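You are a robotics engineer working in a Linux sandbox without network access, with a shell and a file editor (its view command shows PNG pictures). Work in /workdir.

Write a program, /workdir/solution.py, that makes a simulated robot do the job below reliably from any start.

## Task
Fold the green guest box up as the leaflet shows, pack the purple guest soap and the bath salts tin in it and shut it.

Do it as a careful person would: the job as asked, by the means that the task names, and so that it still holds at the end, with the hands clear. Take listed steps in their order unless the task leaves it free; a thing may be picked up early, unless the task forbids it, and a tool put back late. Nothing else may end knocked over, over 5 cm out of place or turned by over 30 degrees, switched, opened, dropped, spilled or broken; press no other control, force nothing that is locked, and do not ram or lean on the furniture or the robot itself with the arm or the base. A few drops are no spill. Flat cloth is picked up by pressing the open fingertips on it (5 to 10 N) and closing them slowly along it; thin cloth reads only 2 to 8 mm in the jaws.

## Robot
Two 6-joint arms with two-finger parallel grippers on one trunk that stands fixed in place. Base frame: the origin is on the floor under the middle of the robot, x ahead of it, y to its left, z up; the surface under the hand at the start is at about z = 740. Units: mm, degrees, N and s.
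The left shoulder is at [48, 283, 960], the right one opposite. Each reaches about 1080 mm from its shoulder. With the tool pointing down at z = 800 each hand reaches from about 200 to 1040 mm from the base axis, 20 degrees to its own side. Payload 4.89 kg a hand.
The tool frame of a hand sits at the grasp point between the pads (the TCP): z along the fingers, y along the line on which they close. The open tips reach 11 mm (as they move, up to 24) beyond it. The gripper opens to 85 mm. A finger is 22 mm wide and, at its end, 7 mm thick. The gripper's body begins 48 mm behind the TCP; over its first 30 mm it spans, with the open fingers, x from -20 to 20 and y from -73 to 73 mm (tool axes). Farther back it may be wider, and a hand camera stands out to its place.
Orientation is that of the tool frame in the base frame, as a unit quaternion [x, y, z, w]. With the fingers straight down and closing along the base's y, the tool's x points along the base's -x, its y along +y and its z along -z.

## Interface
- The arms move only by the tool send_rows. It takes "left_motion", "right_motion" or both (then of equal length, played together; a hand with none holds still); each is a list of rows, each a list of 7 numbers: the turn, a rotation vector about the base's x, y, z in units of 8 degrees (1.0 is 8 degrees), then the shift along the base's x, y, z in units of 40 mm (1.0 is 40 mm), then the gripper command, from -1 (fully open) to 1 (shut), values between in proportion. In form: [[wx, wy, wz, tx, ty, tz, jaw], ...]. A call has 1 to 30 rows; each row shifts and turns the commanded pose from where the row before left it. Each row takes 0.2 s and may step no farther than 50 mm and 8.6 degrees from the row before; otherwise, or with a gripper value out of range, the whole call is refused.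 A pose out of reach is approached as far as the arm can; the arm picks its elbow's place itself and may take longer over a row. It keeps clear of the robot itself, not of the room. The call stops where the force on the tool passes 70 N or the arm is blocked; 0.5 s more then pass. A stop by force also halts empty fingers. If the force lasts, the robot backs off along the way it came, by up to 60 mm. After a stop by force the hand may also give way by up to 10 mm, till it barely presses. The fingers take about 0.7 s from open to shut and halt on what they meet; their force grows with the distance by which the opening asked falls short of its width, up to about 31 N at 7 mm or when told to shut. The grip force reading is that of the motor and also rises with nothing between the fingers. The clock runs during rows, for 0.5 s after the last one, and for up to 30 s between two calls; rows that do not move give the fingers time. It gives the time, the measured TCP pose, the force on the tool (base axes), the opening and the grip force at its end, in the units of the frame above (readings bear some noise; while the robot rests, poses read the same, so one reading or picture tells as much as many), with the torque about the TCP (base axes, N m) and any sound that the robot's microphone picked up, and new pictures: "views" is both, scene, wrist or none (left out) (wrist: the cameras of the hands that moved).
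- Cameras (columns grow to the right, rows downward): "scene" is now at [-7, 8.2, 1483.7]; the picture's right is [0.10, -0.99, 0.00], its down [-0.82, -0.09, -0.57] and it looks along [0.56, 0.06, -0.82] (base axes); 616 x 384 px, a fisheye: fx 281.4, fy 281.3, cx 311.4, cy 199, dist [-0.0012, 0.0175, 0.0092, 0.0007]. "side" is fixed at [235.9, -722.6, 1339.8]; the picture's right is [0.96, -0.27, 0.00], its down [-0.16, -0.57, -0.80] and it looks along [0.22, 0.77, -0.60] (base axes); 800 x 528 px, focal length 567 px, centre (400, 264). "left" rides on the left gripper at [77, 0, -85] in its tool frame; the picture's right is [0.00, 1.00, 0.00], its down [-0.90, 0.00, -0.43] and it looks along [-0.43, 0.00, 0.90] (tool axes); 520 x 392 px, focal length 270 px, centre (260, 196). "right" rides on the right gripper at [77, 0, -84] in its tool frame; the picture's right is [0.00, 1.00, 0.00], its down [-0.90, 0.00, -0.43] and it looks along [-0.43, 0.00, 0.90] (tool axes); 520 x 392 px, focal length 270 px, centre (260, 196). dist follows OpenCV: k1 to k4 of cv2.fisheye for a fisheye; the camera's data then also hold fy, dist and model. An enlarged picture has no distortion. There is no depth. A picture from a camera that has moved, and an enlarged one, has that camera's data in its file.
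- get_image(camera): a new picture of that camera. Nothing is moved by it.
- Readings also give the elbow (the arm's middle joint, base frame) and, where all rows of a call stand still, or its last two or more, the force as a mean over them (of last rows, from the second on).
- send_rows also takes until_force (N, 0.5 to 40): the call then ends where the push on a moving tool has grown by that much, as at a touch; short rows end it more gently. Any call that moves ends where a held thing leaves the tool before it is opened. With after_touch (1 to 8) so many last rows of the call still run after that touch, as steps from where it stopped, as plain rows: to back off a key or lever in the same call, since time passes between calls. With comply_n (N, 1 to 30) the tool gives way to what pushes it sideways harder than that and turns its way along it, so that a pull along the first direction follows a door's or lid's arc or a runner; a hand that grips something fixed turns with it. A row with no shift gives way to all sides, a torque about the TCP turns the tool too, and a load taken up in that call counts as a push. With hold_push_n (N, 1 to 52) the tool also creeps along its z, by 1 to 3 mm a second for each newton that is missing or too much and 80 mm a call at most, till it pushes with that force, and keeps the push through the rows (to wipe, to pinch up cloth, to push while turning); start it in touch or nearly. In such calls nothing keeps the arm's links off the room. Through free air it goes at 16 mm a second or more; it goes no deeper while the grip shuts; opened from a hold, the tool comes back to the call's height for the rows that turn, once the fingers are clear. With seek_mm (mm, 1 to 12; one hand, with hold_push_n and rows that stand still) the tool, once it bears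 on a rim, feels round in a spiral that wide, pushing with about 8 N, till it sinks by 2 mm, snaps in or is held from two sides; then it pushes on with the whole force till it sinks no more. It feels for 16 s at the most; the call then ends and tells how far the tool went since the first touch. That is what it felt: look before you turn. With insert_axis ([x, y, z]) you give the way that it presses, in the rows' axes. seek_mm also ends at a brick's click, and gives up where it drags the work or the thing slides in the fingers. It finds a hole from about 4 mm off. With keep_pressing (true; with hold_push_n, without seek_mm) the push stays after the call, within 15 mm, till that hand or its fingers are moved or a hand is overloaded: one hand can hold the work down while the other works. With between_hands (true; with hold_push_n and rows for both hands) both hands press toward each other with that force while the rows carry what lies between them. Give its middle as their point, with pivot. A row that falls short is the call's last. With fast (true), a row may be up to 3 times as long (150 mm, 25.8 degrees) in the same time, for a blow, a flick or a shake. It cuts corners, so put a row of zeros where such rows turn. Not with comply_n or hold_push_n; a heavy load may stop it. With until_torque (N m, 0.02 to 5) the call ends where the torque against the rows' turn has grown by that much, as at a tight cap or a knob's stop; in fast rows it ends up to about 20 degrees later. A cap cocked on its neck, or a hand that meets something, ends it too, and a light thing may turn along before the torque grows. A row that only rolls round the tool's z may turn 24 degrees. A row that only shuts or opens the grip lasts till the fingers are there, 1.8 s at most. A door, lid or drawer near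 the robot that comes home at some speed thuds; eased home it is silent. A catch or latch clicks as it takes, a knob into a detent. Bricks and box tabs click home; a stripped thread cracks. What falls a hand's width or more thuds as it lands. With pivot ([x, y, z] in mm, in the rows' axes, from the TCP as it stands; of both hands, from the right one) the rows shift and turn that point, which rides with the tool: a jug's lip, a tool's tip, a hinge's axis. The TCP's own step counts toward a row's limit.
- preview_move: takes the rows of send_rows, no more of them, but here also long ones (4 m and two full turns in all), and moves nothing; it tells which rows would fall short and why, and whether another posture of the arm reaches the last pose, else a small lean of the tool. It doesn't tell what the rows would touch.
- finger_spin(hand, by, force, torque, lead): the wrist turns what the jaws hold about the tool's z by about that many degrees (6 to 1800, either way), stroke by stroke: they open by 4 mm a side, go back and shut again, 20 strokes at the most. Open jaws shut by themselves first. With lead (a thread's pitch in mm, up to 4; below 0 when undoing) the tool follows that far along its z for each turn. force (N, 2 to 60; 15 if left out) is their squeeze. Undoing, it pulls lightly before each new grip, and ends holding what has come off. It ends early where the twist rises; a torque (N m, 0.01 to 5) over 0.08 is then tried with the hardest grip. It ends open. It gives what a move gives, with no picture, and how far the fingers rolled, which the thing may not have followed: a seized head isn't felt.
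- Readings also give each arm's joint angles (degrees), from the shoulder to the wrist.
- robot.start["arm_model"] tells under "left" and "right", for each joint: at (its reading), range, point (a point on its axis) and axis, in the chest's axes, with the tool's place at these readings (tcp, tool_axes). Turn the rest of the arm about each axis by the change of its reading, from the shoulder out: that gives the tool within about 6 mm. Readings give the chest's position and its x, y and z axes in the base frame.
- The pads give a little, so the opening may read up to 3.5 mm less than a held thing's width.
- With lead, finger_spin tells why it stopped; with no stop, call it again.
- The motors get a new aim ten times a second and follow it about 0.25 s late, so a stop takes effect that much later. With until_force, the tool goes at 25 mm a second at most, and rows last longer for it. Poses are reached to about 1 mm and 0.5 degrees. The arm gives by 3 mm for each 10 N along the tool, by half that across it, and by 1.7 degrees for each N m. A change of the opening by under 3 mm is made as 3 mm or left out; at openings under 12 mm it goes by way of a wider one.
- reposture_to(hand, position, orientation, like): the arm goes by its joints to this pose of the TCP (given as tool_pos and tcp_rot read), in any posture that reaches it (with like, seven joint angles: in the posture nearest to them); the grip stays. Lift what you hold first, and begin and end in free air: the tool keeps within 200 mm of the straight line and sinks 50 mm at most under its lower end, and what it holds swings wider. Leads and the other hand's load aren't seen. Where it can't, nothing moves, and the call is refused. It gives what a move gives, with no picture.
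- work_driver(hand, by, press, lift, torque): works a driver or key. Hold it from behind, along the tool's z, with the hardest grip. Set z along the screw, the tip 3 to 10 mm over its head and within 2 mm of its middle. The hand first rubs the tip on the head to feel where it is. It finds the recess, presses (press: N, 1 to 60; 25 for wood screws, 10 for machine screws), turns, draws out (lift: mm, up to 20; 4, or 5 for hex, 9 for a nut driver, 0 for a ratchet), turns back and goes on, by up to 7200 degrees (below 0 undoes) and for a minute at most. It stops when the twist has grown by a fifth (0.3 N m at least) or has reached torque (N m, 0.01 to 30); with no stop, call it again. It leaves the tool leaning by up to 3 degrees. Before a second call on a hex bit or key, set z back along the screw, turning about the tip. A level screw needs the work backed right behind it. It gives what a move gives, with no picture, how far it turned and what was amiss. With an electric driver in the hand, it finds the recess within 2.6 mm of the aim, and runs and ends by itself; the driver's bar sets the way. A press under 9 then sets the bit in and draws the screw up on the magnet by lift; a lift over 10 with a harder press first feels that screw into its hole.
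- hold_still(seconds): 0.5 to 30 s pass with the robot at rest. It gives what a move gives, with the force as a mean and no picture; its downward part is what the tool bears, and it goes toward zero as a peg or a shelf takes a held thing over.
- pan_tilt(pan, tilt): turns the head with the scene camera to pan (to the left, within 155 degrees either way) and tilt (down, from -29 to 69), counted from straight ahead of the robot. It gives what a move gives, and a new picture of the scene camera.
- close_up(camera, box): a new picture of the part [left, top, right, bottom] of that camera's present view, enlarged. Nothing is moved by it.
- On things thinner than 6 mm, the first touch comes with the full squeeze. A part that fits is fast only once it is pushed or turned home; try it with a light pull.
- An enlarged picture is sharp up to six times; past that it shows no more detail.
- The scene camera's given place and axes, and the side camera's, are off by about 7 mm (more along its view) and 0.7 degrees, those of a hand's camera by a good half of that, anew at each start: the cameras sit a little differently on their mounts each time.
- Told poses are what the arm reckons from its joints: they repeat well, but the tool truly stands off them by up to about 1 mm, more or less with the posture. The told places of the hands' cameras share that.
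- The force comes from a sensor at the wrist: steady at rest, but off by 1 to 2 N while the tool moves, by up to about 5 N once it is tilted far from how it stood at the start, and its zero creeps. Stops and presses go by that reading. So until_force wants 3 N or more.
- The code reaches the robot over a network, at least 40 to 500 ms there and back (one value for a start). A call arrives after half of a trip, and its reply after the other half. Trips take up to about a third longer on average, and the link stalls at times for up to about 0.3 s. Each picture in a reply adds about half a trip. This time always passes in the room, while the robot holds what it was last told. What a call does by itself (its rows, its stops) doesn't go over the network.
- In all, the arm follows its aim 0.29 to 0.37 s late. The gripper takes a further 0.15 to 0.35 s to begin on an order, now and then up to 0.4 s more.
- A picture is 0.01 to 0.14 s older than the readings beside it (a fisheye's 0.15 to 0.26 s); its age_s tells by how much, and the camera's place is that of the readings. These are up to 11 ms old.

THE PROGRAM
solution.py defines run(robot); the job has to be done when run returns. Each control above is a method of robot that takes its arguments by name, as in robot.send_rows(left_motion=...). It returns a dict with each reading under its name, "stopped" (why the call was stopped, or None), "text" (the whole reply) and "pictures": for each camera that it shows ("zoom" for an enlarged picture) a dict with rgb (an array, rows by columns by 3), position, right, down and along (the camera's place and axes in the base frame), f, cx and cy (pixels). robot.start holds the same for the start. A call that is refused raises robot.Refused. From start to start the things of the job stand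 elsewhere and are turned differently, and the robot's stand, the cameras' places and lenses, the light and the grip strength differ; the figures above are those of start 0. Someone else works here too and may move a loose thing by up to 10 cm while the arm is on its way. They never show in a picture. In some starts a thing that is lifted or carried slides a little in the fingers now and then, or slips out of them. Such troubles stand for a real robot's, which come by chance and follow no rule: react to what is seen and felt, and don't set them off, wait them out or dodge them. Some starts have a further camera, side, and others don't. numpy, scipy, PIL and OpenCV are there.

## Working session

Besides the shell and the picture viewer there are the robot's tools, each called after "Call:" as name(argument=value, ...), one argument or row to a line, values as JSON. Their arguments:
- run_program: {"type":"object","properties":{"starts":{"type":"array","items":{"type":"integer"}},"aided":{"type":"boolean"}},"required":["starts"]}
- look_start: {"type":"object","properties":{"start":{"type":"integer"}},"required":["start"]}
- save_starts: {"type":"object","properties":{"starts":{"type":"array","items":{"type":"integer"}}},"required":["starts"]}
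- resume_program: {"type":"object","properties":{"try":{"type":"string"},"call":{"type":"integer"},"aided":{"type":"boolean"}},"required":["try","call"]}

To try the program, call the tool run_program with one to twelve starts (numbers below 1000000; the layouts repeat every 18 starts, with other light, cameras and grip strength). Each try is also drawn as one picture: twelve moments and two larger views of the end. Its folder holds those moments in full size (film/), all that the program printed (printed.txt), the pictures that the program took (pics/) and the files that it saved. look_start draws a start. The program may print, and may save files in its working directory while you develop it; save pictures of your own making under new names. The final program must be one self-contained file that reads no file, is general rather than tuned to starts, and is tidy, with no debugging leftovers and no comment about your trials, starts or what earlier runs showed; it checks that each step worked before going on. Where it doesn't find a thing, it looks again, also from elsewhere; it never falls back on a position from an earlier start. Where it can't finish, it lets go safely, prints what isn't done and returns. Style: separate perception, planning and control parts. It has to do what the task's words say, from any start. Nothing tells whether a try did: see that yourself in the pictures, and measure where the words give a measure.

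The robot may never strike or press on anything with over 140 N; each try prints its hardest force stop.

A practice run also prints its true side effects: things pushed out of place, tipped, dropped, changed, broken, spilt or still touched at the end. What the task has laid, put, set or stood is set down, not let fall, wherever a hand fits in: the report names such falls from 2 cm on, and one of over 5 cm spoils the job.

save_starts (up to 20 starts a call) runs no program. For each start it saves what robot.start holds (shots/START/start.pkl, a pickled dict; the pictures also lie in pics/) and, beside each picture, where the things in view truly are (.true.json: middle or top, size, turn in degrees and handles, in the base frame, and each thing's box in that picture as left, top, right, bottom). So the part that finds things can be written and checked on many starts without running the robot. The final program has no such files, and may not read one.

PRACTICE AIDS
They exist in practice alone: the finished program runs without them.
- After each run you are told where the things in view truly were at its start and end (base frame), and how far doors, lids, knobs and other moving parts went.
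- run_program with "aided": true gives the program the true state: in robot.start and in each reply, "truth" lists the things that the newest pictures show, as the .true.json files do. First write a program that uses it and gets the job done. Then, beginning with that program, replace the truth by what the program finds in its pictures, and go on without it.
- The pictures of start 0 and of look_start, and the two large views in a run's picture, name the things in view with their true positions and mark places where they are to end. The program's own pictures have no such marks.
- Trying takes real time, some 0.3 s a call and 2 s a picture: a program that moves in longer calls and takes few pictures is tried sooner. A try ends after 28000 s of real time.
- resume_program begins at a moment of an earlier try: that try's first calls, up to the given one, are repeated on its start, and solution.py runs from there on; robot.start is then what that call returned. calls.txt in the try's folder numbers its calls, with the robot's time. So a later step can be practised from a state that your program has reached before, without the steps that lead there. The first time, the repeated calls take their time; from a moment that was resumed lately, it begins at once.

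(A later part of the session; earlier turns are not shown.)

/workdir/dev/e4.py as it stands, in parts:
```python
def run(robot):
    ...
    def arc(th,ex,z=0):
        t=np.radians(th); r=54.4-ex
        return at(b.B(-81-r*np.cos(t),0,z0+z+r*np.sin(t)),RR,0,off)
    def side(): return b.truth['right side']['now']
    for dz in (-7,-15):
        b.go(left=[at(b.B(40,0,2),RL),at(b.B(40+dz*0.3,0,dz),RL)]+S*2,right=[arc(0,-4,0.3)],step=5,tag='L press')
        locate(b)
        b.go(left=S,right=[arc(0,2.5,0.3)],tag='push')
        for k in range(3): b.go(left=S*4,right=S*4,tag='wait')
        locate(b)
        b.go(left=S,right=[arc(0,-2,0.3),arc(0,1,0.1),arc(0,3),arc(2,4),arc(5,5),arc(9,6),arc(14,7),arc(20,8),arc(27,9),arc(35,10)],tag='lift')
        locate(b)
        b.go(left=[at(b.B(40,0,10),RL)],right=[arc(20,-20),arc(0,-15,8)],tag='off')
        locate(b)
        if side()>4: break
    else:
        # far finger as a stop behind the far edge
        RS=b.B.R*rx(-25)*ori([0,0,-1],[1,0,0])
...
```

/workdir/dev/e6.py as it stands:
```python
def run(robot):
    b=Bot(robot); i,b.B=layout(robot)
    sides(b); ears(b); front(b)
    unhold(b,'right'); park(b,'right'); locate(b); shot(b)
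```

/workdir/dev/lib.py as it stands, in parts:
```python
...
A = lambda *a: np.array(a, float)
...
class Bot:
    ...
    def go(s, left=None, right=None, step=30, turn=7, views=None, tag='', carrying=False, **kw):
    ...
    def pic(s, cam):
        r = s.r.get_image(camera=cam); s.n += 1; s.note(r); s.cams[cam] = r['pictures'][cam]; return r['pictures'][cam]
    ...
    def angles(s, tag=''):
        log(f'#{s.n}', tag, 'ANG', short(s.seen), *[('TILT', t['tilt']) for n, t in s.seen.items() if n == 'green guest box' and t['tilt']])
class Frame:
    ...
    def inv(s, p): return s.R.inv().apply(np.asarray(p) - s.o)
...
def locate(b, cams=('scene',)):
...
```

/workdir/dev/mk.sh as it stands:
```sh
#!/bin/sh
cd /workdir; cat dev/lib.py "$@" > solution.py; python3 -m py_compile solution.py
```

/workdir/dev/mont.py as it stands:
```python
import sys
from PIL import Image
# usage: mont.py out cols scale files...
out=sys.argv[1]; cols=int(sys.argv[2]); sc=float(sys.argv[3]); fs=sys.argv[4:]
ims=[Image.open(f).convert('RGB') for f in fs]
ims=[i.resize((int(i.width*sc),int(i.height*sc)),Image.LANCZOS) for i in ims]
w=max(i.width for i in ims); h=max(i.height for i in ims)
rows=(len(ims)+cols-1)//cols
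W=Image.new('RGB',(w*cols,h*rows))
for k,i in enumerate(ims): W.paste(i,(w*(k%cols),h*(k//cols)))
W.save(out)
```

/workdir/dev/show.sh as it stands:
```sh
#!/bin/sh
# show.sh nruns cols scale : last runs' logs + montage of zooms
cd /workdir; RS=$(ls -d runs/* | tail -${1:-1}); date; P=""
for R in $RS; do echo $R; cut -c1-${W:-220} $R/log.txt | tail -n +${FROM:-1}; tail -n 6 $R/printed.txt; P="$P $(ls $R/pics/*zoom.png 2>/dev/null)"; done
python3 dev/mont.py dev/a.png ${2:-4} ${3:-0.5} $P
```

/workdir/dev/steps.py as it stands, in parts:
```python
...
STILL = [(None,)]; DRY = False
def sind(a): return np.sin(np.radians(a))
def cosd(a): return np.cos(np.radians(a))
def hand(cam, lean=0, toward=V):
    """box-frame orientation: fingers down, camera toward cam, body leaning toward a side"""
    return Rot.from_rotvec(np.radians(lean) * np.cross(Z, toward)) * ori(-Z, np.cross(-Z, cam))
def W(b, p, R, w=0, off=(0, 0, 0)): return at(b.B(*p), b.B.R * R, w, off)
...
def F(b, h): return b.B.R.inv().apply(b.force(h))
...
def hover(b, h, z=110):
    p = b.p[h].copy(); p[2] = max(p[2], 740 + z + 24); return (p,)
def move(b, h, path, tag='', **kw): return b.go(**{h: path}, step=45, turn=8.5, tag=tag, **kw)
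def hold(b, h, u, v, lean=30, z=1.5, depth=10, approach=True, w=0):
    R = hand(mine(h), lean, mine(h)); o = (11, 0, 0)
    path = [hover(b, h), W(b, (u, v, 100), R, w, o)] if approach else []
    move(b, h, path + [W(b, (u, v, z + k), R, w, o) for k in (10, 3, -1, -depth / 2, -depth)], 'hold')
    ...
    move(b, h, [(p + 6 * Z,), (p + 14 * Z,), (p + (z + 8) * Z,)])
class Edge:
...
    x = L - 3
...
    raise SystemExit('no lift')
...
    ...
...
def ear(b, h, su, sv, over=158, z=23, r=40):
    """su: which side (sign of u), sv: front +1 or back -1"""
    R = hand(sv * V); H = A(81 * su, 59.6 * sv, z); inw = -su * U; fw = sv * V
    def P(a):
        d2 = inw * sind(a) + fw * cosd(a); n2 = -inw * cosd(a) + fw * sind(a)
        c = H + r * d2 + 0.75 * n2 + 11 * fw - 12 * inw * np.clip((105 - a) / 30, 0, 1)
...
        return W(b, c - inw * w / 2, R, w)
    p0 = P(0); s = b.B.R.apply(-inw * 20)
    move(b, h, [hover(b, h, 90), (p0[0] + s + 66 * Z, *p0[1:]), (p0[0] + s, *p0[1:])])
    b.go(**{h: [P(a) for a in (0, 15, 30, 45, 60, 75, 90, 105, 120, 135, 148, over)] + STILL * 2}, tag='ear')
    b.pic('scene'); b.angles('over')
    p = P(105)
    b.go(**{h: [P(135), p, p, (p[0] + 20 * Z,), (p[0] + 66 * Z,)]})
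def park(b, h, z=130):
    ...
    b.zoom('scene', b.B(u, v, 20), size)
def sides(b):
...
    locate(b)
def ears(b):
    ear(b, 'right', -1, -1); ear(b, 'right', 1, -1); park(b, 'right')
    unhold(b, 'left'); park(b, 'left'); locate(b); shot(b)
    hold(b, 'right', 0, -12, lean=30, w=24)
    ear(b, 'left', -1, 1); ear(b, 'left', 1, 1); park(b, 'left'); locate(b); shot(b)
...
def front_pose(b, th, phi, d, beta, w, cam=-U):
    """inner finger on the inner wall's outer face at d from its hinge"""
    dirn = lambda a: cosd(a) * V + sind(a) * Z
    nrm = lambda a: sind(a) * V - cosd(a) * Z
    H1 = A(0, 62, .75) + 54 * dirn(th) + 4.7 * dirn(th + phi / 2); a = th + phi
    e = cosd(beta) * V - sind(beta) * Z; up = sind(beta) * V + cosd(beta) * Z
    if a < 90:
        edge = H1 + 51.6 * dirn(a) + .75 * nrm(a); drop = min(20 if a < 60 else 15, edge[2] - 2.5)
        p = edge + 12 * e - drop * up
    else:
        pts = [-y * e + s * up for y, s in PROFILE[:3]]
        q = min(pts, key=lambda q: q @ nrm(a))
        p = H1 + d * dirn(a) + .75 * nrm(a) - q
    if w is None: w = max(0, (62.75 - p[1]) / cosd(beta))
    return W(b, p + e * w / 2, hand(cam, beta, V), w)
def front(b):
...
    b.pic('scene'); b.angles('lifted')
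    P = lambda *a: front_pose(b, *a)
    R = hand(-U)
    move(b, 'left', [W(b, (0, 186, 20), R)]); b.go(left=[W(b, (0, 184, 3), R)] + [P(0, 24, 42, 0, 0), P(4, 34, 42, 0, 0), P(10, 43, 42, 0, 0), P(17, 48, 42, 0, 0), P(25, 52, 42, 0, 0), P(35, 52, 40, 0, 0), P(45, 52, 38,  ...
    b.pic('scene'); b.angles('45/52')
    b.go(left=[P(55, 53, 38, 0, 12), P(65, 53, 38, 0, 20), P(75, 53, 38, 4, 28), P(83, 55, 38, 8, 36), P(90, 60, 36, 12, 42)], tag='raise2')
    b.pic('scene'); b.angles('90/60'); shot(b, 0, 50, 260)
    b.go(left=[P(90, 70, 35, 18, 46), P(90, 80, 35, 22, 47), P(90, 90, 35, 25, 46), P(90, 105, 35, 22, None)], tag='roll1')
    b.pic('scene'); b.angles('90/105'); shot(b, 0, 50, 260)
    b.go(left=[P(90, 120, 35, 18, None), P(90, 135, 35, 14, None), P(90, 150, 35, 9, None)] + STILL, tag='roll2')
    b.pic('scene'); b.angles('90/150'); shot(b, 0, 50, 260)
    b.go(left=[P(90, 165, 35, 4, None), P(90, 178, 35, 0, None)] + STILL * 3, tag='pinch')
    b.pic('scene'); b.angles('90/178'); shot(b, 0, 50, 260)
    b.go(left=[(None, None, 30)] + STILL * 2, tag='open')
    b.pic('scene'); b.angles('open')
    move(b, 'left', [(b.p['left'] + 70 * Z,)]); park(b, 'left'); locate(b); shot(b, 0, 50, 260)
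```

```bash
cd /workdir; W=300 dev/show.sh 2 4 0.5
```

```text
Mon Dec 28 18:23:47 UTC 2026
runs/013_start0
#1 hold t4 L(9.7 20.3 7.2) e(0.8 -0.1 10.0) F(-3 2 26) w37.2 
#3 feel ez=0.7 t9 R(-152.1 0.4 1.9) e(0.0 0.4 3.7) F(-1 -1 9) 
#4 engage z0=0.0 t11 R(-144.8 0.2 1.8) e(-2.5 0.1 1.2) F(-10 2 5) 
#5 lift t13 R(-114.4 0.6 46.8) e(0.2 0.5 0.5) F(0 -0 -1) 
   fr=-0.6
#7 LOC moved (1.0 -0.3) 0.2 RS=5
#9 feel ez=0.7 t17 R(-152.5 0.7 1.8) e(-0.4 0.7 3.6) F(-4 -1 10) 
#10 engage z0=-0.1 t19 R(-145.9 -0.4 2.0) e(-4.4 -0.4 1.4) F(-12 -2 6) 
#11 lift t22 R(-116.0 0.0 44.7) e(-1.2 0 0.3) F(-2 0 1) 
   fr=1.8
#13 LOC moved (0.9 0.3) 0.0 RS=29
#15 feel ez=0.6 t26 R(-151.9 0.3 1.8) e(0.2 0.2 3.5) F(-1 -1 9) 
#16 engage z0=-0.1 t28 R(-143.4 -0.2 2.0) e(-3.0 -0.2 1.4) F(-9 -1 5) 
#17 more t28 R(-143.2 -0.1 2.0) e(-4.3 -0.2 1.4) F(-11 -2 6) 
#18 lift t31 R(-112.6 0.0 44.8) e(-0.4 0 0.0) F(-2 1 -0) 
   fr=0.9
#20 LOC moved (0.4 -0.1) -0.1 RS=32
no lift
runs/013_start3
#1 hold t5 L(8.6 20.0 7.1) e(-0.4 -0.4 9.8) F(-1 2 25) w38.1 
#3 feel ez=0.6 t10 R(-151.8 -0.1 1.9) e(0.3 -0.1 3.6) F(-2 -1 10) 
#4 engage z0=0.0 t12 R(-146.2 0.0 1.9) e(-3.9 0.1 1.2) F(-11 -0 7) 
#5 lift t15 R(-115.7 0.7 45.6) e(-0.3 0.8 0.4) F(-0 -0 0) 
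   fr=-0.4
#7 LOC moved (1.8 -0.4) 0.1 
#9 feel ez=0.7 t20 R(-152.7 0.2 1.9) e(-0.6 0.3 3.7) F(-2 -1 10) 
#10 engage z0=0.0 t22 R(-146.2 0.2 1.9) e(-4.7 0.2 1.3) F(-14 -1 8) 
#11 lift t24 R(-115.3 0.6 43.9) e(-0.3 0.6 -0.3) F(-1 0 1) 
   fr=0.2
#13 LOC moved (2.0 0.1) 0.2 
#15 feel ez=0.4 t29 R(-152.6 0.4 1.7) e(-0.4 0.5 3.2) F(-2 -1 10) 
#16 engage z0=-0.2 t31 R(-146.1 0.5 2.0) e(-5.5 0.5 1.2) F(-15 1 9) 
#17 lift t34 R(-117.6 0.1 48.6) e(-2.9 0.1 5.0) F(-14 -2 19) 
   fr=23.4
#19 ramp t40 R(-56.2 -29.6 28.3) e(-0.3 0.3 1.5) F(-2 -1 4) 
#20 over ANG RBE=-9 RFE=-9 RS=142
#22 LOC moved (2.1 -0.4) 0.1 RS=136
#23  t44 L(2.8 21.1 12.2) e(-0.5 0 -0.7) F(-0 -1 2) w35.2 stopped in row 1 (left hand): the held thing left the tool; the commanded pose is now the measured one
#25 hold t47 L(-9.1 20.2 7.0) e(-0.1 -0.1 9.8) F(-1 3 25) w37.2 
#27 feel ez=0.4 t51 R(152.3 -34.6 1.9) e(0 0.4 3.4) F(-1 -0 7) 
#28 engage z0=-0.0 t53 R(144.6 -35.1 2.0) e(2.1 -0.2 1.0) F(8 1 1) 
#29 lift t56 R(116.1 -35.3 50.1) e(1.3 -0.3 3.3) F(5 -0 6) 
   fr=7.2
#31 ramp t61 R(57.0 -39.7 28.7) e(0.7 0.4 1.9) F(4 0 3) 
#32 over ANG LBE=-8 LFE=-8 LS=142 RS=76
#35 LOC moved (-0.9 -0.1) -0.0 LS=74 RS=76
#37 ear t74 R(-74.3 -33.4 23.1) e(-0.7 0.4 0.1) F(0 0 0) w16.5 
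#38 over ANG LS=74 RBE=159 RS=89
#41 ear t82 R(72.8 -33.6 23.9) e(-0.7 0.2 0.9) F(0 0 -1) w16.7 
#42 over ANG LBE=158 LS=91 RBE=85 RS=76
#45  t88 L(-8.3 20.5 74.7) e(-0.2 -0.1 -30.2) F(-0 -1 1) w35.2 stopped in row 5 (left hand): the held thing left the tool; the commanded pose is now the measured one
#48 LOC moved (-0.6 0.4) 0.0 RBE=85 RS=76
#50 hold t96 R(-0.4 -2.3 7.0) e(-0.3 0.1 9.9) F(-4 3 27) w25.3 
#52 ear t102 L(-73.7 34.1 22.9) e(-0.1 0.4 -0.1) F(0 -0 -0) w16.1 
#53 over ANG LBE=85 LS=74 RBE=85 RFE=160 RS=88
#56 ear t110 L(73.1 34.3 23.3) e(-0.5 0.5 0.3) F(-0 0 -0) w16.5 
#57 over ANG LBE=85 LFE=152 LS=61 RBE=85 RFE=85 RS=77
#60 LOC moved (4.9 -5.2) -5.8 LBE=85 LFE=81 LS=61 RBE=85 RFE=85 RS=77
#63 feel ez=0.4 t119 L(-0.5 188.8 2.1) e(-0.5 0.6 3.6) F(-2 3 9) 
#64 engage z0=0.2 t121 L(-0.3 184.5 2.3) e(-0.2 4.7 1.1) F(0 15 6) 
#65 lift t124 L(-0.1 144.0 49.0) e(-0.1 0.8 0.7) F(1 1 0) 
   fr=1.1
#67 LOC moved (0.1 0.2) 0.0 IW=30 LBE=85 LFE=81 LS=61 RBE=85 RFE=85 RS=77
#69 feel ez=0.6 t129 L(-0.4 188.4 2.0) e(-0.4 0.3 3.7) F(0 2 9) 
#70 engage z0=0.1 t131 L(0.2 181.7 2.2) e(0.2 2.7 1.4) F(1 9 4) 
#71 lift t134 L(-0.1 142.4 50.3) e(-0.1 1.3 0.0) F(1 2 0) 
   fr=1.3
#73 LOC moved (-0.1 0.1) 0.0 IW=31 LBE=85 LFE=81 LS=61 RBE=85 RFE=85 RS=77
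#75 feel ez=0.8 t139 L(-0.6 189.3 2.0) e(-0.5 1.2 3.9) F(-2 3 9) 
#76 engage z0=0.1 t140 L(-0.5 181.7 2.4) e(-0.5 3.1 1.8) F(-0 10 5) 
#77 lift t144 L(-0.6 141.7 50.4) e(-0.7 0.8 0.7) F(1 1 -1) 
   fr=0.5
#79 LOC moved (0.0 0.0) 0.0 IW=32 LBE=85 LFE=81 LS=61 RBE=85 RFE=85 RS=77
no lift
```

```bash
cd /workdir/dev
python3 - <<'E'
s=open('steps.py').read()
i=s.index('def lift('); j=s.index('def ear(')
s=s[:i]+'''class Edge:
    """poses of a slightly open hand whose fingers' narrow faces push a panel's edge"""
    def __init__(s, b, hinge, out, L, cam, side, w=24):
        s.b, s.H, s.out, s.L, s.cam, s.side, s.w = b, A(*hinge, 0), out, L, cam, side, w
        s.corners = np.array([(x, y * (w / 2 + 5.2), 0) for x in (-11, 11) for y in (-1, 1)]); s.dz = 0; s.lean = 1
    def R(s, rho, psi):
        return Rot.from_rotvec(np.radians(psi) * np.cross(s.side, s.out)) * Rot.from_rotvec(np.radians(s.lean) * np.cross(Z, -s.out)) * hand(s.cam, rho, s.side)
    def __call__(s, x, z, rho=12, psi=-5):
        R = s.R(rho, psi); c = R.apply(s.corners)
        return W(s.b, s.H + (x - (c @ s.out).min()) * s.out + (z + s.dz - c[:, 2].min()) * Z, R, s.w)
    def where(s, h):
        c = np.array([where(s.b, h, o) for o in s.corners]) - s.H
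        return (c @ s.out).min(), c[:, 2].min()
    def arc(s, t, e=0, drop=10):
        n = A(sind(t), -cosd(t)); d = A(cosd(t), sind(t))
        if t < 90: return s(s.L * d[0] + .75 * n[0] - e, max(1, s.L * d[1] + .75 - drop))
        return s(*(A(0, .75) + (s.L - drop) * d + .75 * n))
def lift(b, h, E, approach=True, gap=6, e=2.6):
    L = E.L; E.dz = 0; P = lambda x, z: E(x, z, -1, 6)
    move(b, h, ([hover(b, h), P(L + gap, 100)] if approach else []) + [P(L + gap, 12), P(L + gap, 5)])
    ez = E.where(h)[1] - 5; f0 = F(b, h)
    move(b, h, [P(L + gap, z - ez) for z in (2, 0, -1.5, -2.5)])
    zt = 0 if DRY else E.where(h)[1]; E.dz = zt - ez
    x = L - 3
    move(b, h, [P(L + gap, -.4), P(L + gap / 2, -.4), P(L, -.4), P(x, -.4)], f'engage zt={zt:.1f}')
    for k in range(4):
        f = F(b, h) - f0
        if f @ E.out - .6 * max(0, f[2]) > 3 or DRY: break
        x -= 2; move(b, h, [P(x, -.4)], 'more')
    E.H = E.H + (0 if DRY else E.where(h)[0] - L) * E.out
    b.go(**{h: [P(L - e, -.4), E(L - e, 0, 3, 6), E(L - e, .7, 8, 6), E(L - e, 1, 12, 6), E(L - e - .4, 1, 12, 0), E(L - e - .8, 1)] + [E.arc(t, e + .6, 6.5) for t in (11, 16, 21, 27, 33)]}, tag='handover')
    f = F(b, h) - f0; fr = f @ E.out
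    if fr > 2 or DRY: return True
    move(b, h, [E(L + gap, 15)])
    return False
def raise_edge(b, h, E, **kw):
    for k in range(5):
        if lift(b, h, E, approach=k == 0, **kw): return
        H = b.B(*E.H); locate(b); E.H = b.B.inv(H)
    raise SystemExit('no lift')
def fold(b, hinge, out, L, cam, side, over, h='right'):
    E = Edge(b, hinge, out, L, cam, side); raise_edge(b, h, E)
    b.go(**{h: [E.arc(42, 2.5, 7), E.arc(52, 1.5, 9), E.arc(64, .5, 11)] + [E.arc(t, 0, 12) for t in np.linspace(76, over, 7)] + STILL}, tag='over')
    b.pic('scene'); b.angles('over')
    b.go(**{h: [E.arc(t, 0, 12) for t in np.linspace(over, 90, 4)[1:]] + [E(22, L - 12), E(22, 100)]})
'''+s[j:]
s=s.replace('''        w = 40 if a < 110 else min(40, (c - H) @ inw + 0.75)
''','''        w = max(16, (c - H) @ inw + np.interp(a, [110, 145], [30, .75])) if a < 150 else (c - H) @ inw + .75
''')
i=s.index('def sides('); j=s.index('def ears(')
s=s[:i]+'''def sides(b):
    hold(b, 'left', 15, 35, w=32)
    fold(b, (-81, -22), -U, 54.4, -U, -V, 146); locate(b)
    b.go(left=[(b.p['left'] + 16 * Z,)]); hold(b, 'left', -15, 35, approach=False, w=32)
    fold(b, (81, -25), U, 54.4, -U, -V, 146)
    locate(b)
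'''+s[j:]
i=s.index("    for k in range(3):\n        if lift(b, 'left'"); j=s.index("    b.pic('scene'); b.angles('lifted')")
s=s[:i]+'''    E = Edge(b, (0, 120.7), V, 51.6, V, -U); raise_edge(b, 'left', E, gap=5)
    b.go(left=[E.arc(45, 2.5, 7), E.arc(58, 1.5, 9), E.arc(72, .5, 11), E.arc(60, 0, 13), E(62, 22)], tag='inner up')
'''+s[j:]
s=s.replace("drop = min(15, edge[2] - 2.5)","drop = min(20 if a < 60 else 15, edge[2] - 2.5)")
s=s.replace("    p = P(115)\n    b.go(**{h: [P(140), p, p,","    p = P(105)\n    b.go(**{h: [P(135), p, p,")
open('steps.py','w').write(s)
E
./mk.sh dev/steps.py dev/e6.py; python3 dry.py 0 1 3 6 11
```

```text
0 t=116 joint 16 #20 right j2; arms 13 #63 link/w3; leaflet 29 #13 right f1; table 37 #11 left cam;
1 t=116 joint 5 #5 right j2; arms 13 #63 link/w3; leaflet 2 #13 right f-1; table 37 #11 left cam;
3 t=116 joint 7 #5 right j2; arms 13 #63 link/w3; leaflet 77 #24 right f-1; table 37 #11 left cam;
6 t=116 joint -6 #5 right j2; arms 13 #63 link/w3; leaflet 51 #24 right f-1; table 37 #11 left cam;
11 t=117 joint 17 #28 right j2; arms 13 #63 link/w3; leaflet 43 #38 left f1; table 37 #1 left cam;
```

Call:
run_program(
  starts=[0,3,11],
  aided=true,
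)

```text
start 0: the program crashed; ended at 65 s after 51 calls; force stops 0; side effects: guest box is still touched; picture: runs/014_start0/film.png
truly, at the start (base frame, mm): green guest box middle [439.0, -79.0, 741.0], turned 179.0 degrees; purple guest soap middle [494.0, 216.0, 754.0], turned 87.0 degrees; green guest box inside top [439.0, -81.0, 742.0], turned 179.0 degrees; bath salts tin middle [398.0, 226.0, 754.0], turned 76.0 degrees; green guest box left back ear middle [545.0, -170.0, 741.0], turned to 0.0 degrees (shut 90.0, open 0.0); red soap tray middle [446.0, 221.0, 745.0], turned 84.0 degrees; guest box leaflet middle [719.0, -43.0, 873.0], turned -77.0 degrees; green guest box left side middle [547.0, -82.0, 741.0], turned to -0.0 degrees (shut 90.0, open 0.0); green guest box back wall middle [437.0, -169.0, 741.0], turned to -0.0 degrees (shut 90.0, open 0.0); green guest box left lid wing middle [533.0, -260.0, 741.0], turned to 0.0 degrees (shut 90.0, open 0.0); green guest box lid middle [435.0, -254.0, 741.0], turned to -0.0 degrees (shut 90.0, open 0.0); green guest box left front ear middle [549.0, 7.0, 741.0], turned to -0.0 degrees (shut 90.0, open 0.0); green guest box inner wall middle [443.0, 68.0, 741.0], turned to -0.0 degrees (shut 90.0, open 0.0); green guest box front wall middle [442.0, 10.0, 741.0], turned to -0.0 degrees (shut 90.0, open 0.0); green guest box lid flap middle [433.0, -335.0, 741.0], turned to -0.0 degrees (shut 90.0, open 0.0); green guest box right back ear middle [330.0, -165.0, 741.0], turned to 0.0 degrees (shut 90.0, open 0.0)
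truly, at the end (base frame, mm): green guest box middle [440.0, -79.0, 741.0], turned 179.0 degrees; purple guest soap middle [494.0, 216.0, 754.0], turned 87.0 degrees; green guest box inside top [440.0, -80.0, 742.0], turned 179.0 degrees; bath salts tin middle [398.0, 226.0, 754.0], turned 76.0 degrees; green guest box right side middle [332.0, -77.0, 741.0], turned to 0.0 degrees (shut 90.0, open 0.0); green guest box front wall middle [442.0, 10.0, 741.0], turned to 0.0 degrees (shut 90.0, open 0.0); green guest box right back ear middle [330.0, -165.0, 741.0], turned to 0.0 degrees (shut 90.0, open 0.0); green guest box wall top middle [443.0, 39.0, 741.0], turned to -0.0 degrees (shut 90.0, open 0.0); green guest box left side middle [548.0, -82.0, 741.0], turned to 0.0 degrees (shut 90.0, open 0.0); green guest box left front ear middle [550.0, 7.0, 741.0], turned to 0.0 degrees (shut 90.0, open 0.0); green guest box inner wall middle [443.0, 68.0, 741.0], turned to -0.0 degrees (shut 90.0, open 0.0); green guest box right front ear middle [334.0, 12.0, 741.0], turned to 0.0 degrees (shut 90.0, open 0.0); green guest box back wall middle [438.0, -168.0, 741.0], turned to 0.0 degrees (shut 90.0, open 0.0); green guest box left back ear middle [546.0, -170.0, 741.0], turned to 0.0 degrees (shut 90.0, open 0.0); green guest box right lid wing middle [338.0, -255.0, 741.0], turned to 0.0 degrees (shut 90.0, open 0.0); green guest box lid middle [436.0, -254.0, 741.0], turned to -0.0 degrees (shut 90.0, open 0.0)
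truly, parts that move: green guest box left back ear turns from 90 (shut) to 0 (open) degrees: 0 at the start, 0 to 0 on the way, 0 at the end; green guest box left side turns from 90 (shut) to 0 (open) degrees: -0 at the start, -0 to -0 on the way, 0 at the end; green guest box back wall turns from 90 (shut) to 0 (open) degrees: -0 at the start, -0 to -0 on the way, 0 at the end; green guest box left lid wing turns from 90 (shut) to 0 (open) degrees: 0 at the start, 0 to 0 on the way, 0 at the end; green guest box lid turns from 90 (shut) to 0 (open) degrees: -0 at the start, -0 to -0 on the way, -0 at the end; green guest box left front ear turns from 90 (shut) to 0 (open) degrees: -0 at the start, -0 to -0 on the way, 0 at the end; green guest box inner wall turns from 90 (shut) to 0 (open) degrees: -0 at the start, -0 to -0 on the way, -0 at the end; green guest box front wall turns from 90 (shut) to 0 (open) degrees: -0 at the start, -0 to -0 on the way, 0 at the end
no lift

start 3: the program ran to its end; ended at 132 s after 79 calls; force stops 0; side effects: none; picture: runs/014_start3/film.png
truly, at the start (base frame, mm): green guest box middle [394.0, -115.0, 741.0], turned -153.0 degrees; purple guest soap middle [441.0, 224.0, 754.0], turned 47.0 degrees; green guest box inside top [394.0, -117.0, 742.0], turned -153.0 degrees; bath salts tin middle [374.0, 293.0, 754.0], turned 36.0 degrees; guest box leaflet middle [745.0, -129.0, 873.0], turned -95.0 degrees; red soap tray middle [407.0, 258.0, 745.0], turned 44.0 degrees; green guest box left lid wing middle [561.0, -230.0, 741.0], turned to 0.0 degrees (shut 90.0, open 0.0); green guest box left back ear middle [530.0, -146.0, 741.0], turned to 0.0 degrees (shut 90.0, open 0.0); green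 guest box left front ear middle [450.0, 13.0, 741.0], turned to -0.0 degrees (shut 90.0, open 0.0); green guest box lid middle [473.0, -271.0, 741.0], turned to -0.0 degrees (shut 90.0, open 0.0); green guest box lid flap middle [509.0, -344.0, 741.0], turned to -0.0 degrees (shut 90.0, open 0.0); green guest box left side middle [490.0, -67.0, 741.0], turned to -0.0 degrees (shut 90.0, open 0.0); green guest box back wall middle [434.0, -195.0, 741.0], turned to -0.0 degrees (shut 90.0, open 0.0); green guest box inner wall middle [327.0, 16.0, 741.0], turned to -0.0 degrees (shut 90.0, open 0.0); green guest box right lid wing middle [387.0, -318.0, 741.0], turned to 0.0 degrees (shut 90.0, open 0.0); green guest box wall top middle [340.0, -10.0, 741.0], turned to -0.0 degrees (shut 90.0, open 0.0)
truly, at the end (base frame, mm): green guest box middle [395.0, -116.0, 741.0], turned -153.0 degrees; purple guest soap middle [441.0, 224.0, 754.0], turned 47.0 degrees; green guest box inside top [396.0, -117.0, 742.0], turned -153.0 degrees; bath salts tin middle [374.0, 293.0, 754.0], turned 36.0 degrees; green guest box lid flap middle [511.0, -345.0, 741.0], turned to 0.0 degrees (shut 90.0, open 0.0); green guest box inner wall middle [330.0, 14.0, 752.0], turned to 23.4 degrees (shut 90.0, open 0.0); green guest box lid middle [474.0, -272.0, 741.0], turned to 0.0 degrees (shut 90.0, open 0.0); green guest box wall top middle [342.0, -10.0, 741.0], turned to 1.1 degrees (shut 90.0, open 0.0); green guest box right lid wing middle [388.0, -319.0, 741.0], turned to 0.0 degrees (shut 90.0, open 0.0); green guest box right front ear middle [313.0, -88.0, 775.0], turned to 84.5 degrees (shut 90.0, open 0.0); green guest box front wall middle [355.0, -36.0, 741.0], turned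 to 0.1 degrees (shut 90.0, open 0.0); green guest box left front ear middle [422.0, -32.0, 775.0], turned to 84.4 degrees (shut 90.0, open 0.0); green guest box left lid wing middle [563.0, -231.0, 741.0], turned to 0.0 degrees (shut 90.0, open 0.0); green guest box back wall middle [435.0, -196.0, 741.0], turned to -0.0 degrees (shut 90.0, open 0.0); green guest box right back ear middle [368.0, -199.0, 775.0], turned to 85.0 degrees (shut 90.0, open 0.0); green guest box left back ear middle [478.0, -142.0, 775.0], turned to 87.8 degrees (shut 90.0, open 0.0)
truly, parts that move: green guest box left lid wing turns from 90 (shut) to 0 (open) degrees: 0 at the start, 0 to 0 on the way, 0 at the end; green guest box left back ear turns from 90 (shut) to 0 (open) degrees: 0 at the start, -10.7 to 158 on the way, 87.8 at the end; green guest box left front ear turns from 90 (shut) to 0 (open) degrees: -0 at the start, -10.7 to 158.1 on the way, 84.4 at the end; green guest box lid turns from 90 (shut) to 0 (open) degrees: -0 at the start, -0 to -0 on the way, 0 at the end; green guest box lid flap turns from 90 (shut) to 0 (open) degrees: -0 at the start, -0 to -0 on the way, 0 at the end; green guest box left side turns from 90 (shut) to 0 (open) degrees: -0 at the start, -0 to 143.5 on the way, 72.1 at the end; green guest box back wall turns from 90 (shut) to 0 (open) degrees: -0 at the start, -0 to -0 on the way, -0 at the end; green guest box inner wall turns from 90 (shut) to 0 (open) degrees: -0 at the start, -0 to 23.4 on the way, 23.4 at the end

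start 11: the program crashed; ended at 150 s after 96 calls; force stops 0; side effects: guest box is still touched; picture: runs/014_start11/film.png
truly, at the start (base frame, mm): green guest box middle [429.0, -29.0, 741.0], turned 153.0 degrees; purple guest soap middle [479.0, 272.0, 754.0], turned 81.0 degrees; green guest box inside top [429.0, -30.0, 742.0], turned 153.0 degrees; bath salts tin middle [385.0, 292.0, 754.0], turned 70.0 degrees; guest box leaflet middle [742.0, -35.0, 873.0], turned -86.0 degrees; green guest box left side middle [526.0, -78.0, 741.0], turned to -0.0 degrees (shut 90.0, open 0.0); green guest box left front ear middle [566.0, 2.0, 741.0], turned to -0.0 degrees (shut 90.0, open 0.0); green guest box left back ear middle [486.0, -156.0, 741.0], turned to 0.0 degrees (shut 90.0, open 0.0); green guest box front wall middle [470.0, 51.0, 741.0], turned to -0.0 degrees (shut 90.0, open 0.0); green guest box wall top middle [483.0, 77.0, 741.0], turned to -0.0 degrees (shut 90.0, open 0.0); red soap tray middle [432.0, 282.0, 745.0], turned 78.0 degrees; green guest box inner wall middle [496.0, 103.0, 741.0], turned to -0.0 degrees (shut 90.0, open 0.0); green guest box back wall middle [389.0, -109.0, 741.0], turned to -0.0 degrees (shut 90.0, open 0.0); green guest box left lid wing middle [437.0, -232.0, 741.0], turned to 0.0 degrees (shut 90.0, open 0.0); green guest box right side middle [333.0, 20.0, 741.0], turned to -0.0 degrees (shut 90.0, open 0.0); green guest box right front ear middle [373.0, 99.0, 741.0], turned to -0.0 degrees (shut 90.0, open 0.0)
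truly, at the end (base frame, mm): green guest box middle [430.0, -29.0, 741.0], turned 153.0 degrees; purple guest soap middle [479.0, 272.0, 754.0], turned 81.0 degrees; green guest box inside top [430.0, -30.0, 742.0], turned 153.0 degrees; bath salts tin middle [385.0, 292.0, 754.0], turned 70.0 degrees; green guest box inner wall middle [496.0, 103.0, 741.0], turned to 0.1 degrees (shut 90.0, open 0.0); green guest box wall top middle [483.0, 77.0, 741.0], turned to 0.0 degrees (shut 90.0, open 0.0); green guest box front wall middle [470.0, 51.0, 741.0], turned to -0.0 degrees (shut 90.0, open 0.0); green guest box left back ear middle [459.0, -112.0, 776.0], turned to 85.4 degrees (shut 90.0, open 0.0); green guest box right back ear middle [347.0, -57.0, 775.0], turned to 85.3 degrees (shut 90.0, open 0.0); green guest box back wall middle [391.0, -109.0, 741.0], turned to 0.0 degrees (shut 90.0, open 0.0); green guest box left side middle [511.0, -69.0, 767.0], turned to 71.1 degrees (shut 90.0, open 0.0); green guest box right side middle [350.0, 11.0, 767.0], turned to 71.6 degrees (shut 90.0, open 0.0); green guest box right front ear middle [403.0, 54.0, 776.0], turned to 85.7 degrees (shut 90.0, open 0.0); green guest box left front ear middle [514.0, -1.0, 776.0], turned to 84.5 degrees (shut 90.0, open 0.0); green guest box lid middle [352.0, -185.0, 741.0], turned to -0.0 degrees (shut 90.0, open 0.0); green guest box left lid wing middle [438.0, -232.0, 741.0], turned to 0.0 degrees (shut 90.0, open 0.0)
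truly, parts that move: green guest box left side turns from 90 (shut) to 0 (open) degrees: -0 at the start, -0 to 144.7 on the way, 71.1 at the end; green guest box left front ear turns from 90 (shut) to 0 (open) degrees: -0 at the start, -12.9 to 159.1 on the way, 84.5 at the end; green guest box left back ear turns from 90 (shut) to 0 (open) degrees: 0 at the start, -12.9 to 159.5 on the way, 85.4 at the end; green guest box front wall turns from 90 (shut) to 0 (open) degrees: -0 at the start, -0 to -0 on the way, -0 at the end; green guest box wall top turns from 90 (shut) to 0 (open) degrees: -0 at the start, -0.1 to -0 on the way, 0 at the end; green guest box inner wall turns from 90 (shut) to 0 (open) degrees: -0 at the start, -0 to 0.1 on the way, 0.1 at the end; green guest box back wall turns from 90 (shut) to 0 (open) degrees: -0 at the start, -0 to -0 on the way, 0 at the end; green guest box left lid wing turns from 90 (shut) to 0 (open) degrees: 0 at the start, 0 to 0 on the way, 0 at the end
no lift
```

```bash
cd /workdir; W=170 dev/show.sh 3 7 0.33
```

```text
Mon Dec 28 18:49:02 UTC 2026
runs/014_start0
#1 hold t4 L(15.6 24.7 7.3) e(0.5 -0.5 10.1) F(-3 -1 26) w32.8 
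#4 engage zt=0.1 t10 R(-146.1 -21.8 1.1) e(-1.0 0.1 1.0) F(-5 -0 4) w23.6 
#5 more t11 R(-145.6 -21.8 1.3) e(-2.4 0.1 1.2) F(-8 -0 10) w24.0 
#6 more t12 R(-141.6 -21.9 2.2) e(-0.5 0.0 2.1) F(-4 -0 6) w24.0 
#7 more t13 R(-139.2 -22.1 2.3) e(0 -0.2 2.2) F(-4 0 6) w24.0 
#8 more t14 R(-137.8 -21.4 2.2) e(-0.7 0.5 2.1) F(-4 0 5) w24.0 
#9 handover t17 R(-126.0 -22.0 27.9) e(-0.2 0 0.2) F(0 1 -0) w24.0 
#11 LOC moved (0.5 0.0) -0.0 
#14 engage zt=1.4 t22 R(-135.8 -21.6 2.4) e(-0.6 0.4 0.4) F(-1 -1 2) w24.0 
#15 more t23 R(-133.7 -22.3 2.7) e(-0.5 -0.2 0.7) F(-1 -0 1) w23.6 
#16 more t24 R(-131.7 -21.6 2.5) e(-0.5 0.4 0.5) F(-1 -0 1) w23.6 
#17 more t25 R(-130.0 -21.2 2.2) e(-0.8 0.9 0.2) F(-2 -0 3) w24.0 
#18 more t26 R(-127.3 -21.8 2.7) e(-0.1 0.2 0.7) F(-1 0 1) w24.0 
#19 handover t29 R(-115.7 -21.5 30.0) e(-0.3 0.6 0.4) F(0 1 -1) w24.0 
#21 LOC moved (0 0.1) 0.0 
#24 engage zt=1.6 t34 R(-124.6 -21.2 2.4) e(-0.3 0.8 0.7) F(-2 -0 2) w24.0 
#25 more t35 R(-123.1 -21.6 2.2) e(-0.9 0.4 0.5) F(-2 0 3) w24.0 
#26 more t36 R(-120.8 -21.7 2.4) e(-0.6 0.3 0.7) F(-2 0 3) w24.0 
#27 more t37 R(-119.3 -21.3 2.4) e(-1.0 0.7 0.7) F(-3 -0 4) w24.0 
#28 more t38 R(-117.1 -21.9 2.4) e(-0.8 0.2 0.7) F(-2 0 3) w24.0 
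#29 handover t41 R(-105.2 -21.6 29.2) e(0.0 0.4 0.0) F(-0 1 -1) w24.0 
#31 LOC moved (0.1 0.1) -0.0 
#34 engage zt=1.7 t46 R(-114.9 -21.8 2.1) e(-0.8 0.4 0.6) F(-2 0 4) w24.0 
#35 more t47 R(-113.0 -21.8 2.2) e(-0.9 0.4 0.7) F(-3 -0 3) w24.0 
#36 more t48 R(-111.2 -21.6 2.6) e(-1.1 0.6 1.1) F(-2 -0 3) w24.0 
#37 more t49 R(-109.1 -21.4 2.8) e(-1.0 0.7 1.3) F(-1 -0 2) w24.0 
#38 more t50 R(-107.4 -21.2 2.3) e(-1.3 1.0 0.8) F(-2 -1 3) w24.0 
#39 handover t53 R(-96.1 -21.5 28.8) e(-0.7 0.7 -0.3) F(0 1 -0) w24.0 
#41 LOC moved (0.1 0.1) 0.1 
#44 engage zt=1.6 t58 R(-105.5 -21.0 2.3) e(-1.0 1.3 0.5) F(-2 1 2) w24.0 
#45 more t59 R(-103.5 -20.9 2.5) e(-1.0 1.4 0.7) F(-2 0 2) w23.6 
#46 more t60 R(-101.5 -21.2 2.5) e(-1.0 1.0 0.7) F(-1 1 2) w24.0 
#47 more t61 R(-100.0 -20.9 2.4) e(-1.4 1.3 0.6) F(-2 -0 3) w24.0 
#48 more t62 R(-97.6 -21.4 2.6) e(-1.1 0.9 0.8) F(-2 -0 3) w23.6 
#49 handover t64 R(-86.2 -21.0 30.1) e(-0.5 1.2 0.7) F(1 1 -1) w24.0 
#51 LOC moved (0.1 0.1) 0.0 
no lift
runs/014_start11
#1 hold t5 L(15.7 24.8 6.6) e(0.8 -0.6 9.4) F(-4 -3 24) w33.3 
#4 engage zt=-0.1 t11 R(-147.2 -21.9 0.5) e(-1.9 0.1 0.6) F(-6 -0 4) w24.4 
#5 handover t14 R(-137.8 -23.1 27.2) e(-2.3 -1.0 -0.2) F(-7 -4 3) w24.7 
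#6 over t17 R(-59.0 -21.8 29.6) e(-1.2 0.2 1.0) F(-3 -1 5) w24.4 
#7 over ANG RBE=-12 RFE=-12 RS=144
#9 LOC moved (0.7 0.2) 0.2 RS=74
#10  t21 L(14.6 24.9 11.9) e(0.4 -0.2 -1.1) F(-0 -0 -1) w31.7 stopped in row 1 (left hand): the held thing left the tool; the commanded pose is now the measured one
#12 hold t24 L(-14.7 25.7 6.8) e(0.3 0.3 9.6) F(-4 -2 23) w33.3 
#15 engage zt=0.0 t30 R(146.9 -24.8 0.8) e(1.6 0.2 0.9) F(6 1 2) w24.4 
#16 handover t33 R(137.2 -25.8 29.1) e(2.1 -0.7 1.6) F(7 -2 3) w24.7 
#17 over t36 R(58.0 -24.5 30.5) e(0.2 0.6 1.8) F(3 -1 5) w24.4 
#18 over ANG LBE=-13 LFE=-13 LS=145 RS=74
#20 LOC moved (-0.1 -0.1) -0.1 LS=74 RS=74
#22 ear t45 R(-74.8 -32.9 23.7) e(-1.3 0.8 0.7) F(0 -0 0) w16.4 
#23 over ANG LS=74 RBE=160 RS=89
#26 ear t54 R(73.3 -32.8 24.3) e(-0.4 1.0 1.3) F(1 0 0) w16.4 
#27 over ANG LBE=159 LS=92 RBE=85 RS=71
#30  t61 L(-15.8 25.9 67.0) e(-1.0 0.4 -37.9) F(-0 -1 -2) w31.7 stopped in row 4 (left hand): the held thing left the tool; the commanded pose is now the measured one
#33 LOC moved (-0.1 -0.1) -0.0 RBE=85
#35 hold t68 R(0.8 -1.4 7.1) e(0.8 0.9 10.0) F(-0 -2 23) w24.4 
#37 ear t74 L(-73.6 33.5 23.1) e(0 -0.4 0.2) F(-2 1 -1) w14.8 
#38 over ANG LBE=85 LS=73 RBE=85 RFE=162 RS=92
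#41 ear t82 L(73.6 33.1 23.8) e(0 -0.7 0.8) F(0 -1 0) w16.9 
#42 over ANG LBE=85 LFE=159 LS=90 RBE=85 RFE=86 RS=72
#45 LOC moved (0 0.3) 0.0 LBE=85 LFE=84 LS=71 RBE=85 RFE=86 RS=72
#49 engage zt=-0.1 t92 L(0.2 181.8 1.9) e(0.1 -0.3 2.8) F(-0 3 6) w23.9 
#50 more t93 L(0.1 180.7 2.0) e(0 0.7 2.9) F(-1 3 5) w23.9 
#51 more t94 L(0.5 178.3 2.0) e(0.4 0.3 2.9) F(-1 4 7) w23.9 
#52 more t95 L(0.2 176.3 1.9) e(0.1 0.2 2.8) F(-0 3 5) w23.9 
#53 more t96 L(0.7 174.8 2.0) e(0.6 0.7 2.9) F(-1 3 6) w23.9 
#54 handover t99 L(-0.4 163.1 26.3) e(-0.4 -0.2 1.2) F(-0 0 -0) w23.9 
#56 LOC moved (0.0 0) 0.0 LBE=85 LFE=84 LS=71 RBE=85 RFE=86 RS=72
#59 engage zt=1.4 t105 L(-0.1 171.8 2.3) e(-0.3 0.1 1.4) F(-1 1 2) w23.9 
#60 more t106 L(-0.1 169.6 2.1) e(-0.2 -0.1 1.2) F(-0 1 3) w23.9 
#61 more t107 L(-0.1 167.5 2.0) e(-0.2 -0.3 1.1) F(-1 2 3) w23.9 
#62 more t108 L(-0.1 165.3 2.0) e(-0.3 -0.4 1.1) F(-1 2 3) w23.9 
#63 more t108 L(0 163.7 2.0) e(-0.1 -0.1 1.1) F(-1 1 3) w23.7 
#64 handover t112 L(-0.2 151.6 28.1) e(-0.3 -0.5 1.2) F(-0 -0 0) w23.9 
#66 LOC moved (0.1 0.0) 0.1 LBE=85 LFE=84 LS=71 RBE=85 RFE=86 RS=72
#69 engage zt=1.5 t117 L(-0.1 161.2 2.4) e(-0.1 0.7 1.6) F(-1 2 3) w23.9 
#70 more t118 L(0.3 158.5 2.1) e(0.2 -0.1 1.3) F(-0 1 3) w23.9 
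#71 more t119 L(0.2 156.2 2.2) e(0.1 -0.4 1.4) F(-0 2 3) w23.9 
#72 more t120 L(0.0 154.3 2.2) e(-0.1 -0.2 1.4) F(-0 2 3) w23.9 
#73 more t121 L(0.2 152.6 2.1) e(0.2 0 1.3) F(-0 2 3) w23.9 
#74 handover t124 L(-0.5 140.9 27.3) e(-0.5 -0.1 0.5) F(-0 0 -0) w23.9 
#76 LOC moved (0.0 0.0) 0.0 LBE=85 LFE=84 LS=71 RBE=85 RFE=86 RS=72
#79 engage zt=1.1 t130 L(0.3 149.8 2.1) e(0.2 0.2 2.0) F(-0 2 4) w23.9 
#80 more t131 L(0.4 147.9 2.1) e(0.3 0.3 2.0) F(-1 2 4) w23.9 
#81 more t132 L(0.3 145.8 1.9) e(0.3 0.2 1.8) F(-1 2 3) w23.9 
#82 more t133 L(0.2 143.8 2.1) e(0.1 0.2 2.0) F(-0 1 3) w23.9 
#83 more t134 L(0.4 142.0 2.4) e(0.4 0.4 2.3) F(-0 3 3) w23.9 
#84 handover t137 L(0.0 130.2 26.9) e(-0.1 -0.2 0.8) F(0 0 0) w23.9 
#86 LOC moved (0.1 0.1) 0.1 LBE=85 LFE=84 LS=71 RBE=85 RFE=86 RS=72
#89 engage zt=1.3 t142 L(0.3 139.2 2.0) e(0.1 0.3 1.7) F(0 1 2) w23.9 
#90 more t143 L(0 137.0 2.0) e(-0.2 0.1 1.7) F(0 2 2) w23.9 
#91 more t144 L(0.0 135.0 1.9) e(-0.1 0.1 1.6) F(-1 2 4) w23.9 
#92 more t145 L(-0.2 133.1 2.2) e(-0.4 0.3 1.9) F(0 2 3) w23.9 
#93 more t146 L(-0.1 130.9 2.2) e(-0.2 0.0 1.9) F(-0 2 3) w23.9 
#94 handover t149 L(-0.1 119.3 27.8) e(-0.2 -0.2 1.5) F(-1 -0 0) w23.9 
#96 LOC moved (0.0 0.0) 0.0 LBE=85 LFE=84 LS=71 RBE=85 RFE=86 RS=72
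no lift
runs/014_start3
#1 hold t4 L(15.0 25.3 7.1) e(0 0.0 9.9) F(-0 2 26) w33.2 
#4 engage zt=0.1 t11 R(-147.3 -22.1 0.7) e(-2.0 -0.2 1.0) F(-5 -1 5) w24.0 
#5 more t12 R(-146.3 -22.0 0.7) e(-3.0 0 1.0) F(-9 -0 6) w24.0 
#6 handover t15 R(-137.0 -22.9 28.4) e(-2.3 -0.8 1.1) F(-9 -3 3) w24.9 
#7 over t18 R(-57.8 -22.1 29.7) e(-0.8 -0.1 1.2) F(-4 0 4) w24.0 
#8 over ANG RBE=-14 RFE=-14 RS=145
#10 LOC moved (1.4 -0.1) 0.3 RS=76
#11  t22 L(13.0 26.3 12.7) e(-0.7 0.8 -0.2) F(-0 -1 2) w31.7 stopped in row 1 (left hand): the held thing left the tool; the commanded pose is now the measured one
#13 hold t25 L(-15.3 25.4 7.3) e(-0.4 0.1 10.1) F(-0 2 25) w33.2 
#16 engage zt=0.4 t32 R(146.2 -25.2 0.8) e(0.9 -0.2 0.7) F(6 1 0) w24.4 
#17 handover t35 R(136.0 -26.9 29.4) e(1.5 -1.8 1.8) F(8 -3 3) w24.9 
#18 over t38 R(57.4 -25.9 30.7) e(0.5 -0.8 1.9) F(5 1 2) w24.0 
#19 over ANG LBE=-11 LFE=-11 LS=144 RS=76
#21 LOC moved (-0.9 -0.3) -0.3 LS=74 RS=76
#23 ear t48 R(-74.6 -34.2 23.1) e(-1.3 -0.5 0.1) F(0 -0 0) w16.7 
#24 over ANG LS=74 RBE=158 RS=88
#27 ear t57 R(72.2 -34.5 23.2) e(-1.4 -0.7 0.2) F(2 -0 1) w16.7 stopped in row 14 (right hand): the held thing left the tool; the commanded pose is now the measured one
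#28 ear t58 R(72.1 -34.5 23.2) e(-0.1 0.0 0.0) F(1 -0 1) w16.7 
#29 over ANG LBE=158 LS=92 RBE=85 RS=72
#34 LOC moved (-0.2 0.1) -0.1 LBE=88 RBE=85
#36 hold t70 R(0.1 -2.5 7.1) e(0.2 -0.1 10.0) F(-5 3 30) w25.5 
#38 ear t77 L(-74.1 33.5 33.2) e(-0.5 -0.1 10.2) F(-0 -0 0) w16.7 
#39 over ANG LBE=88 LS=72 RBE=85 RFE=159 RS=88
#42 ear t85 L(73.8 33.5 33.2) e(0.3 0 10.2) F(1 0 0) w17.2 
#43 over ANG LBE=88 LFE=158 LS=92 RBE=85 RFE=84 RS=73
#46 LOC moved (0.4 -0.1) 0.1 LBE=88 LFE=84 LS=72 RBE=85 RFE=84 RS=73
#50 engage zt=0.4 t96 L(0.1 185.4 1.1) e(0.1 3.4 10.6) F(0 11 3) w23.5 
#51 handover t99 L(-1.0 176.9 27.3) e(-0.9 3.0 10.7) F(-3 8 3) w24.4 
#52 inner up t101 L(0.7 195.2 26.7) e(0.6 0.1 10.5) F(-0 -1 0) w24.0 
#53 lifted ANG IW=23 LBE=88 LFE=84 LS=72 RBE=85 RFE=84 RS=73
#55 raise1 t107 L(0.5 109.9 85.5) e(0.1 0.1 10.4) F(0 0 -0) 
#56 45/52 ANG IW=23 LBE=88 LFE=84 LS=72 RBE=85 RFE=84 RS=73 WT=1
#57 raise2 t110 L(1.1 54.1 82.9) e(0.8 -0.4 11.0) F(-0 -0 0) w41.6 
#58 90/60 ANG IW=23 LBE=88 LFE=84 LS=72 RBE=85 RFE=84 RS=73 WT=1
#60 roll1 t113 L(0.9 43.4 52.2) e(0.6 -0.2 10.7) F(0 -1 2) w41.6 
#61 90/105 ANG IW=23 LBE=88 LFE=84 LS=72 RBE=85 RFE=84 RS=73 WT=1
#63 roll2 t115 L(1.0 51.6 34.5) e(0.8 0.6 10.4) F(-0 -1 0) w23.5 
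#64 90/150 ANG IW=23 LBE=88 LFE=84 LS=72 RBE=85 RFE=84 RS=73 WT=1
#66 pinch t118 L(1.4 59.3 30.0) e(1.2 0.2 10.1) F(0 -0 0) w6.8 
#67 90/178 ANG IW=23 LBE=88 LFE=84 LS=72 RBE=85 RFE=84 RS=73 WT=1
#69 open t120 L(1.3 59.4 31.0) e(1.1 0.4 10.3) F(0 -0 0) w29.9 
#70 open ANG IW=23 LBE=88 LFE=84 LS=72 RBE=85 RFE=84 RS=73 WT=1
#73 LOC moved (0.5 -0.9) -0.2 IW=23 LBE=88 LFE=84 LS=72 RBE=85 RFE=84 RS=73 WT=1
#75  t127 R(-1.2 -1.5 75.0) e(-0.3 -0.1 -29.9) F(-0 1 -1) w24.0 stopped in row 5 (right hand): the held thing left the tool; the commanded pose is now the measured one
#78 LOC moved (0 0.3) 0.1 IW=23 LBE=88 LFE=84 RBE=85 RFE=84 WT=1
```

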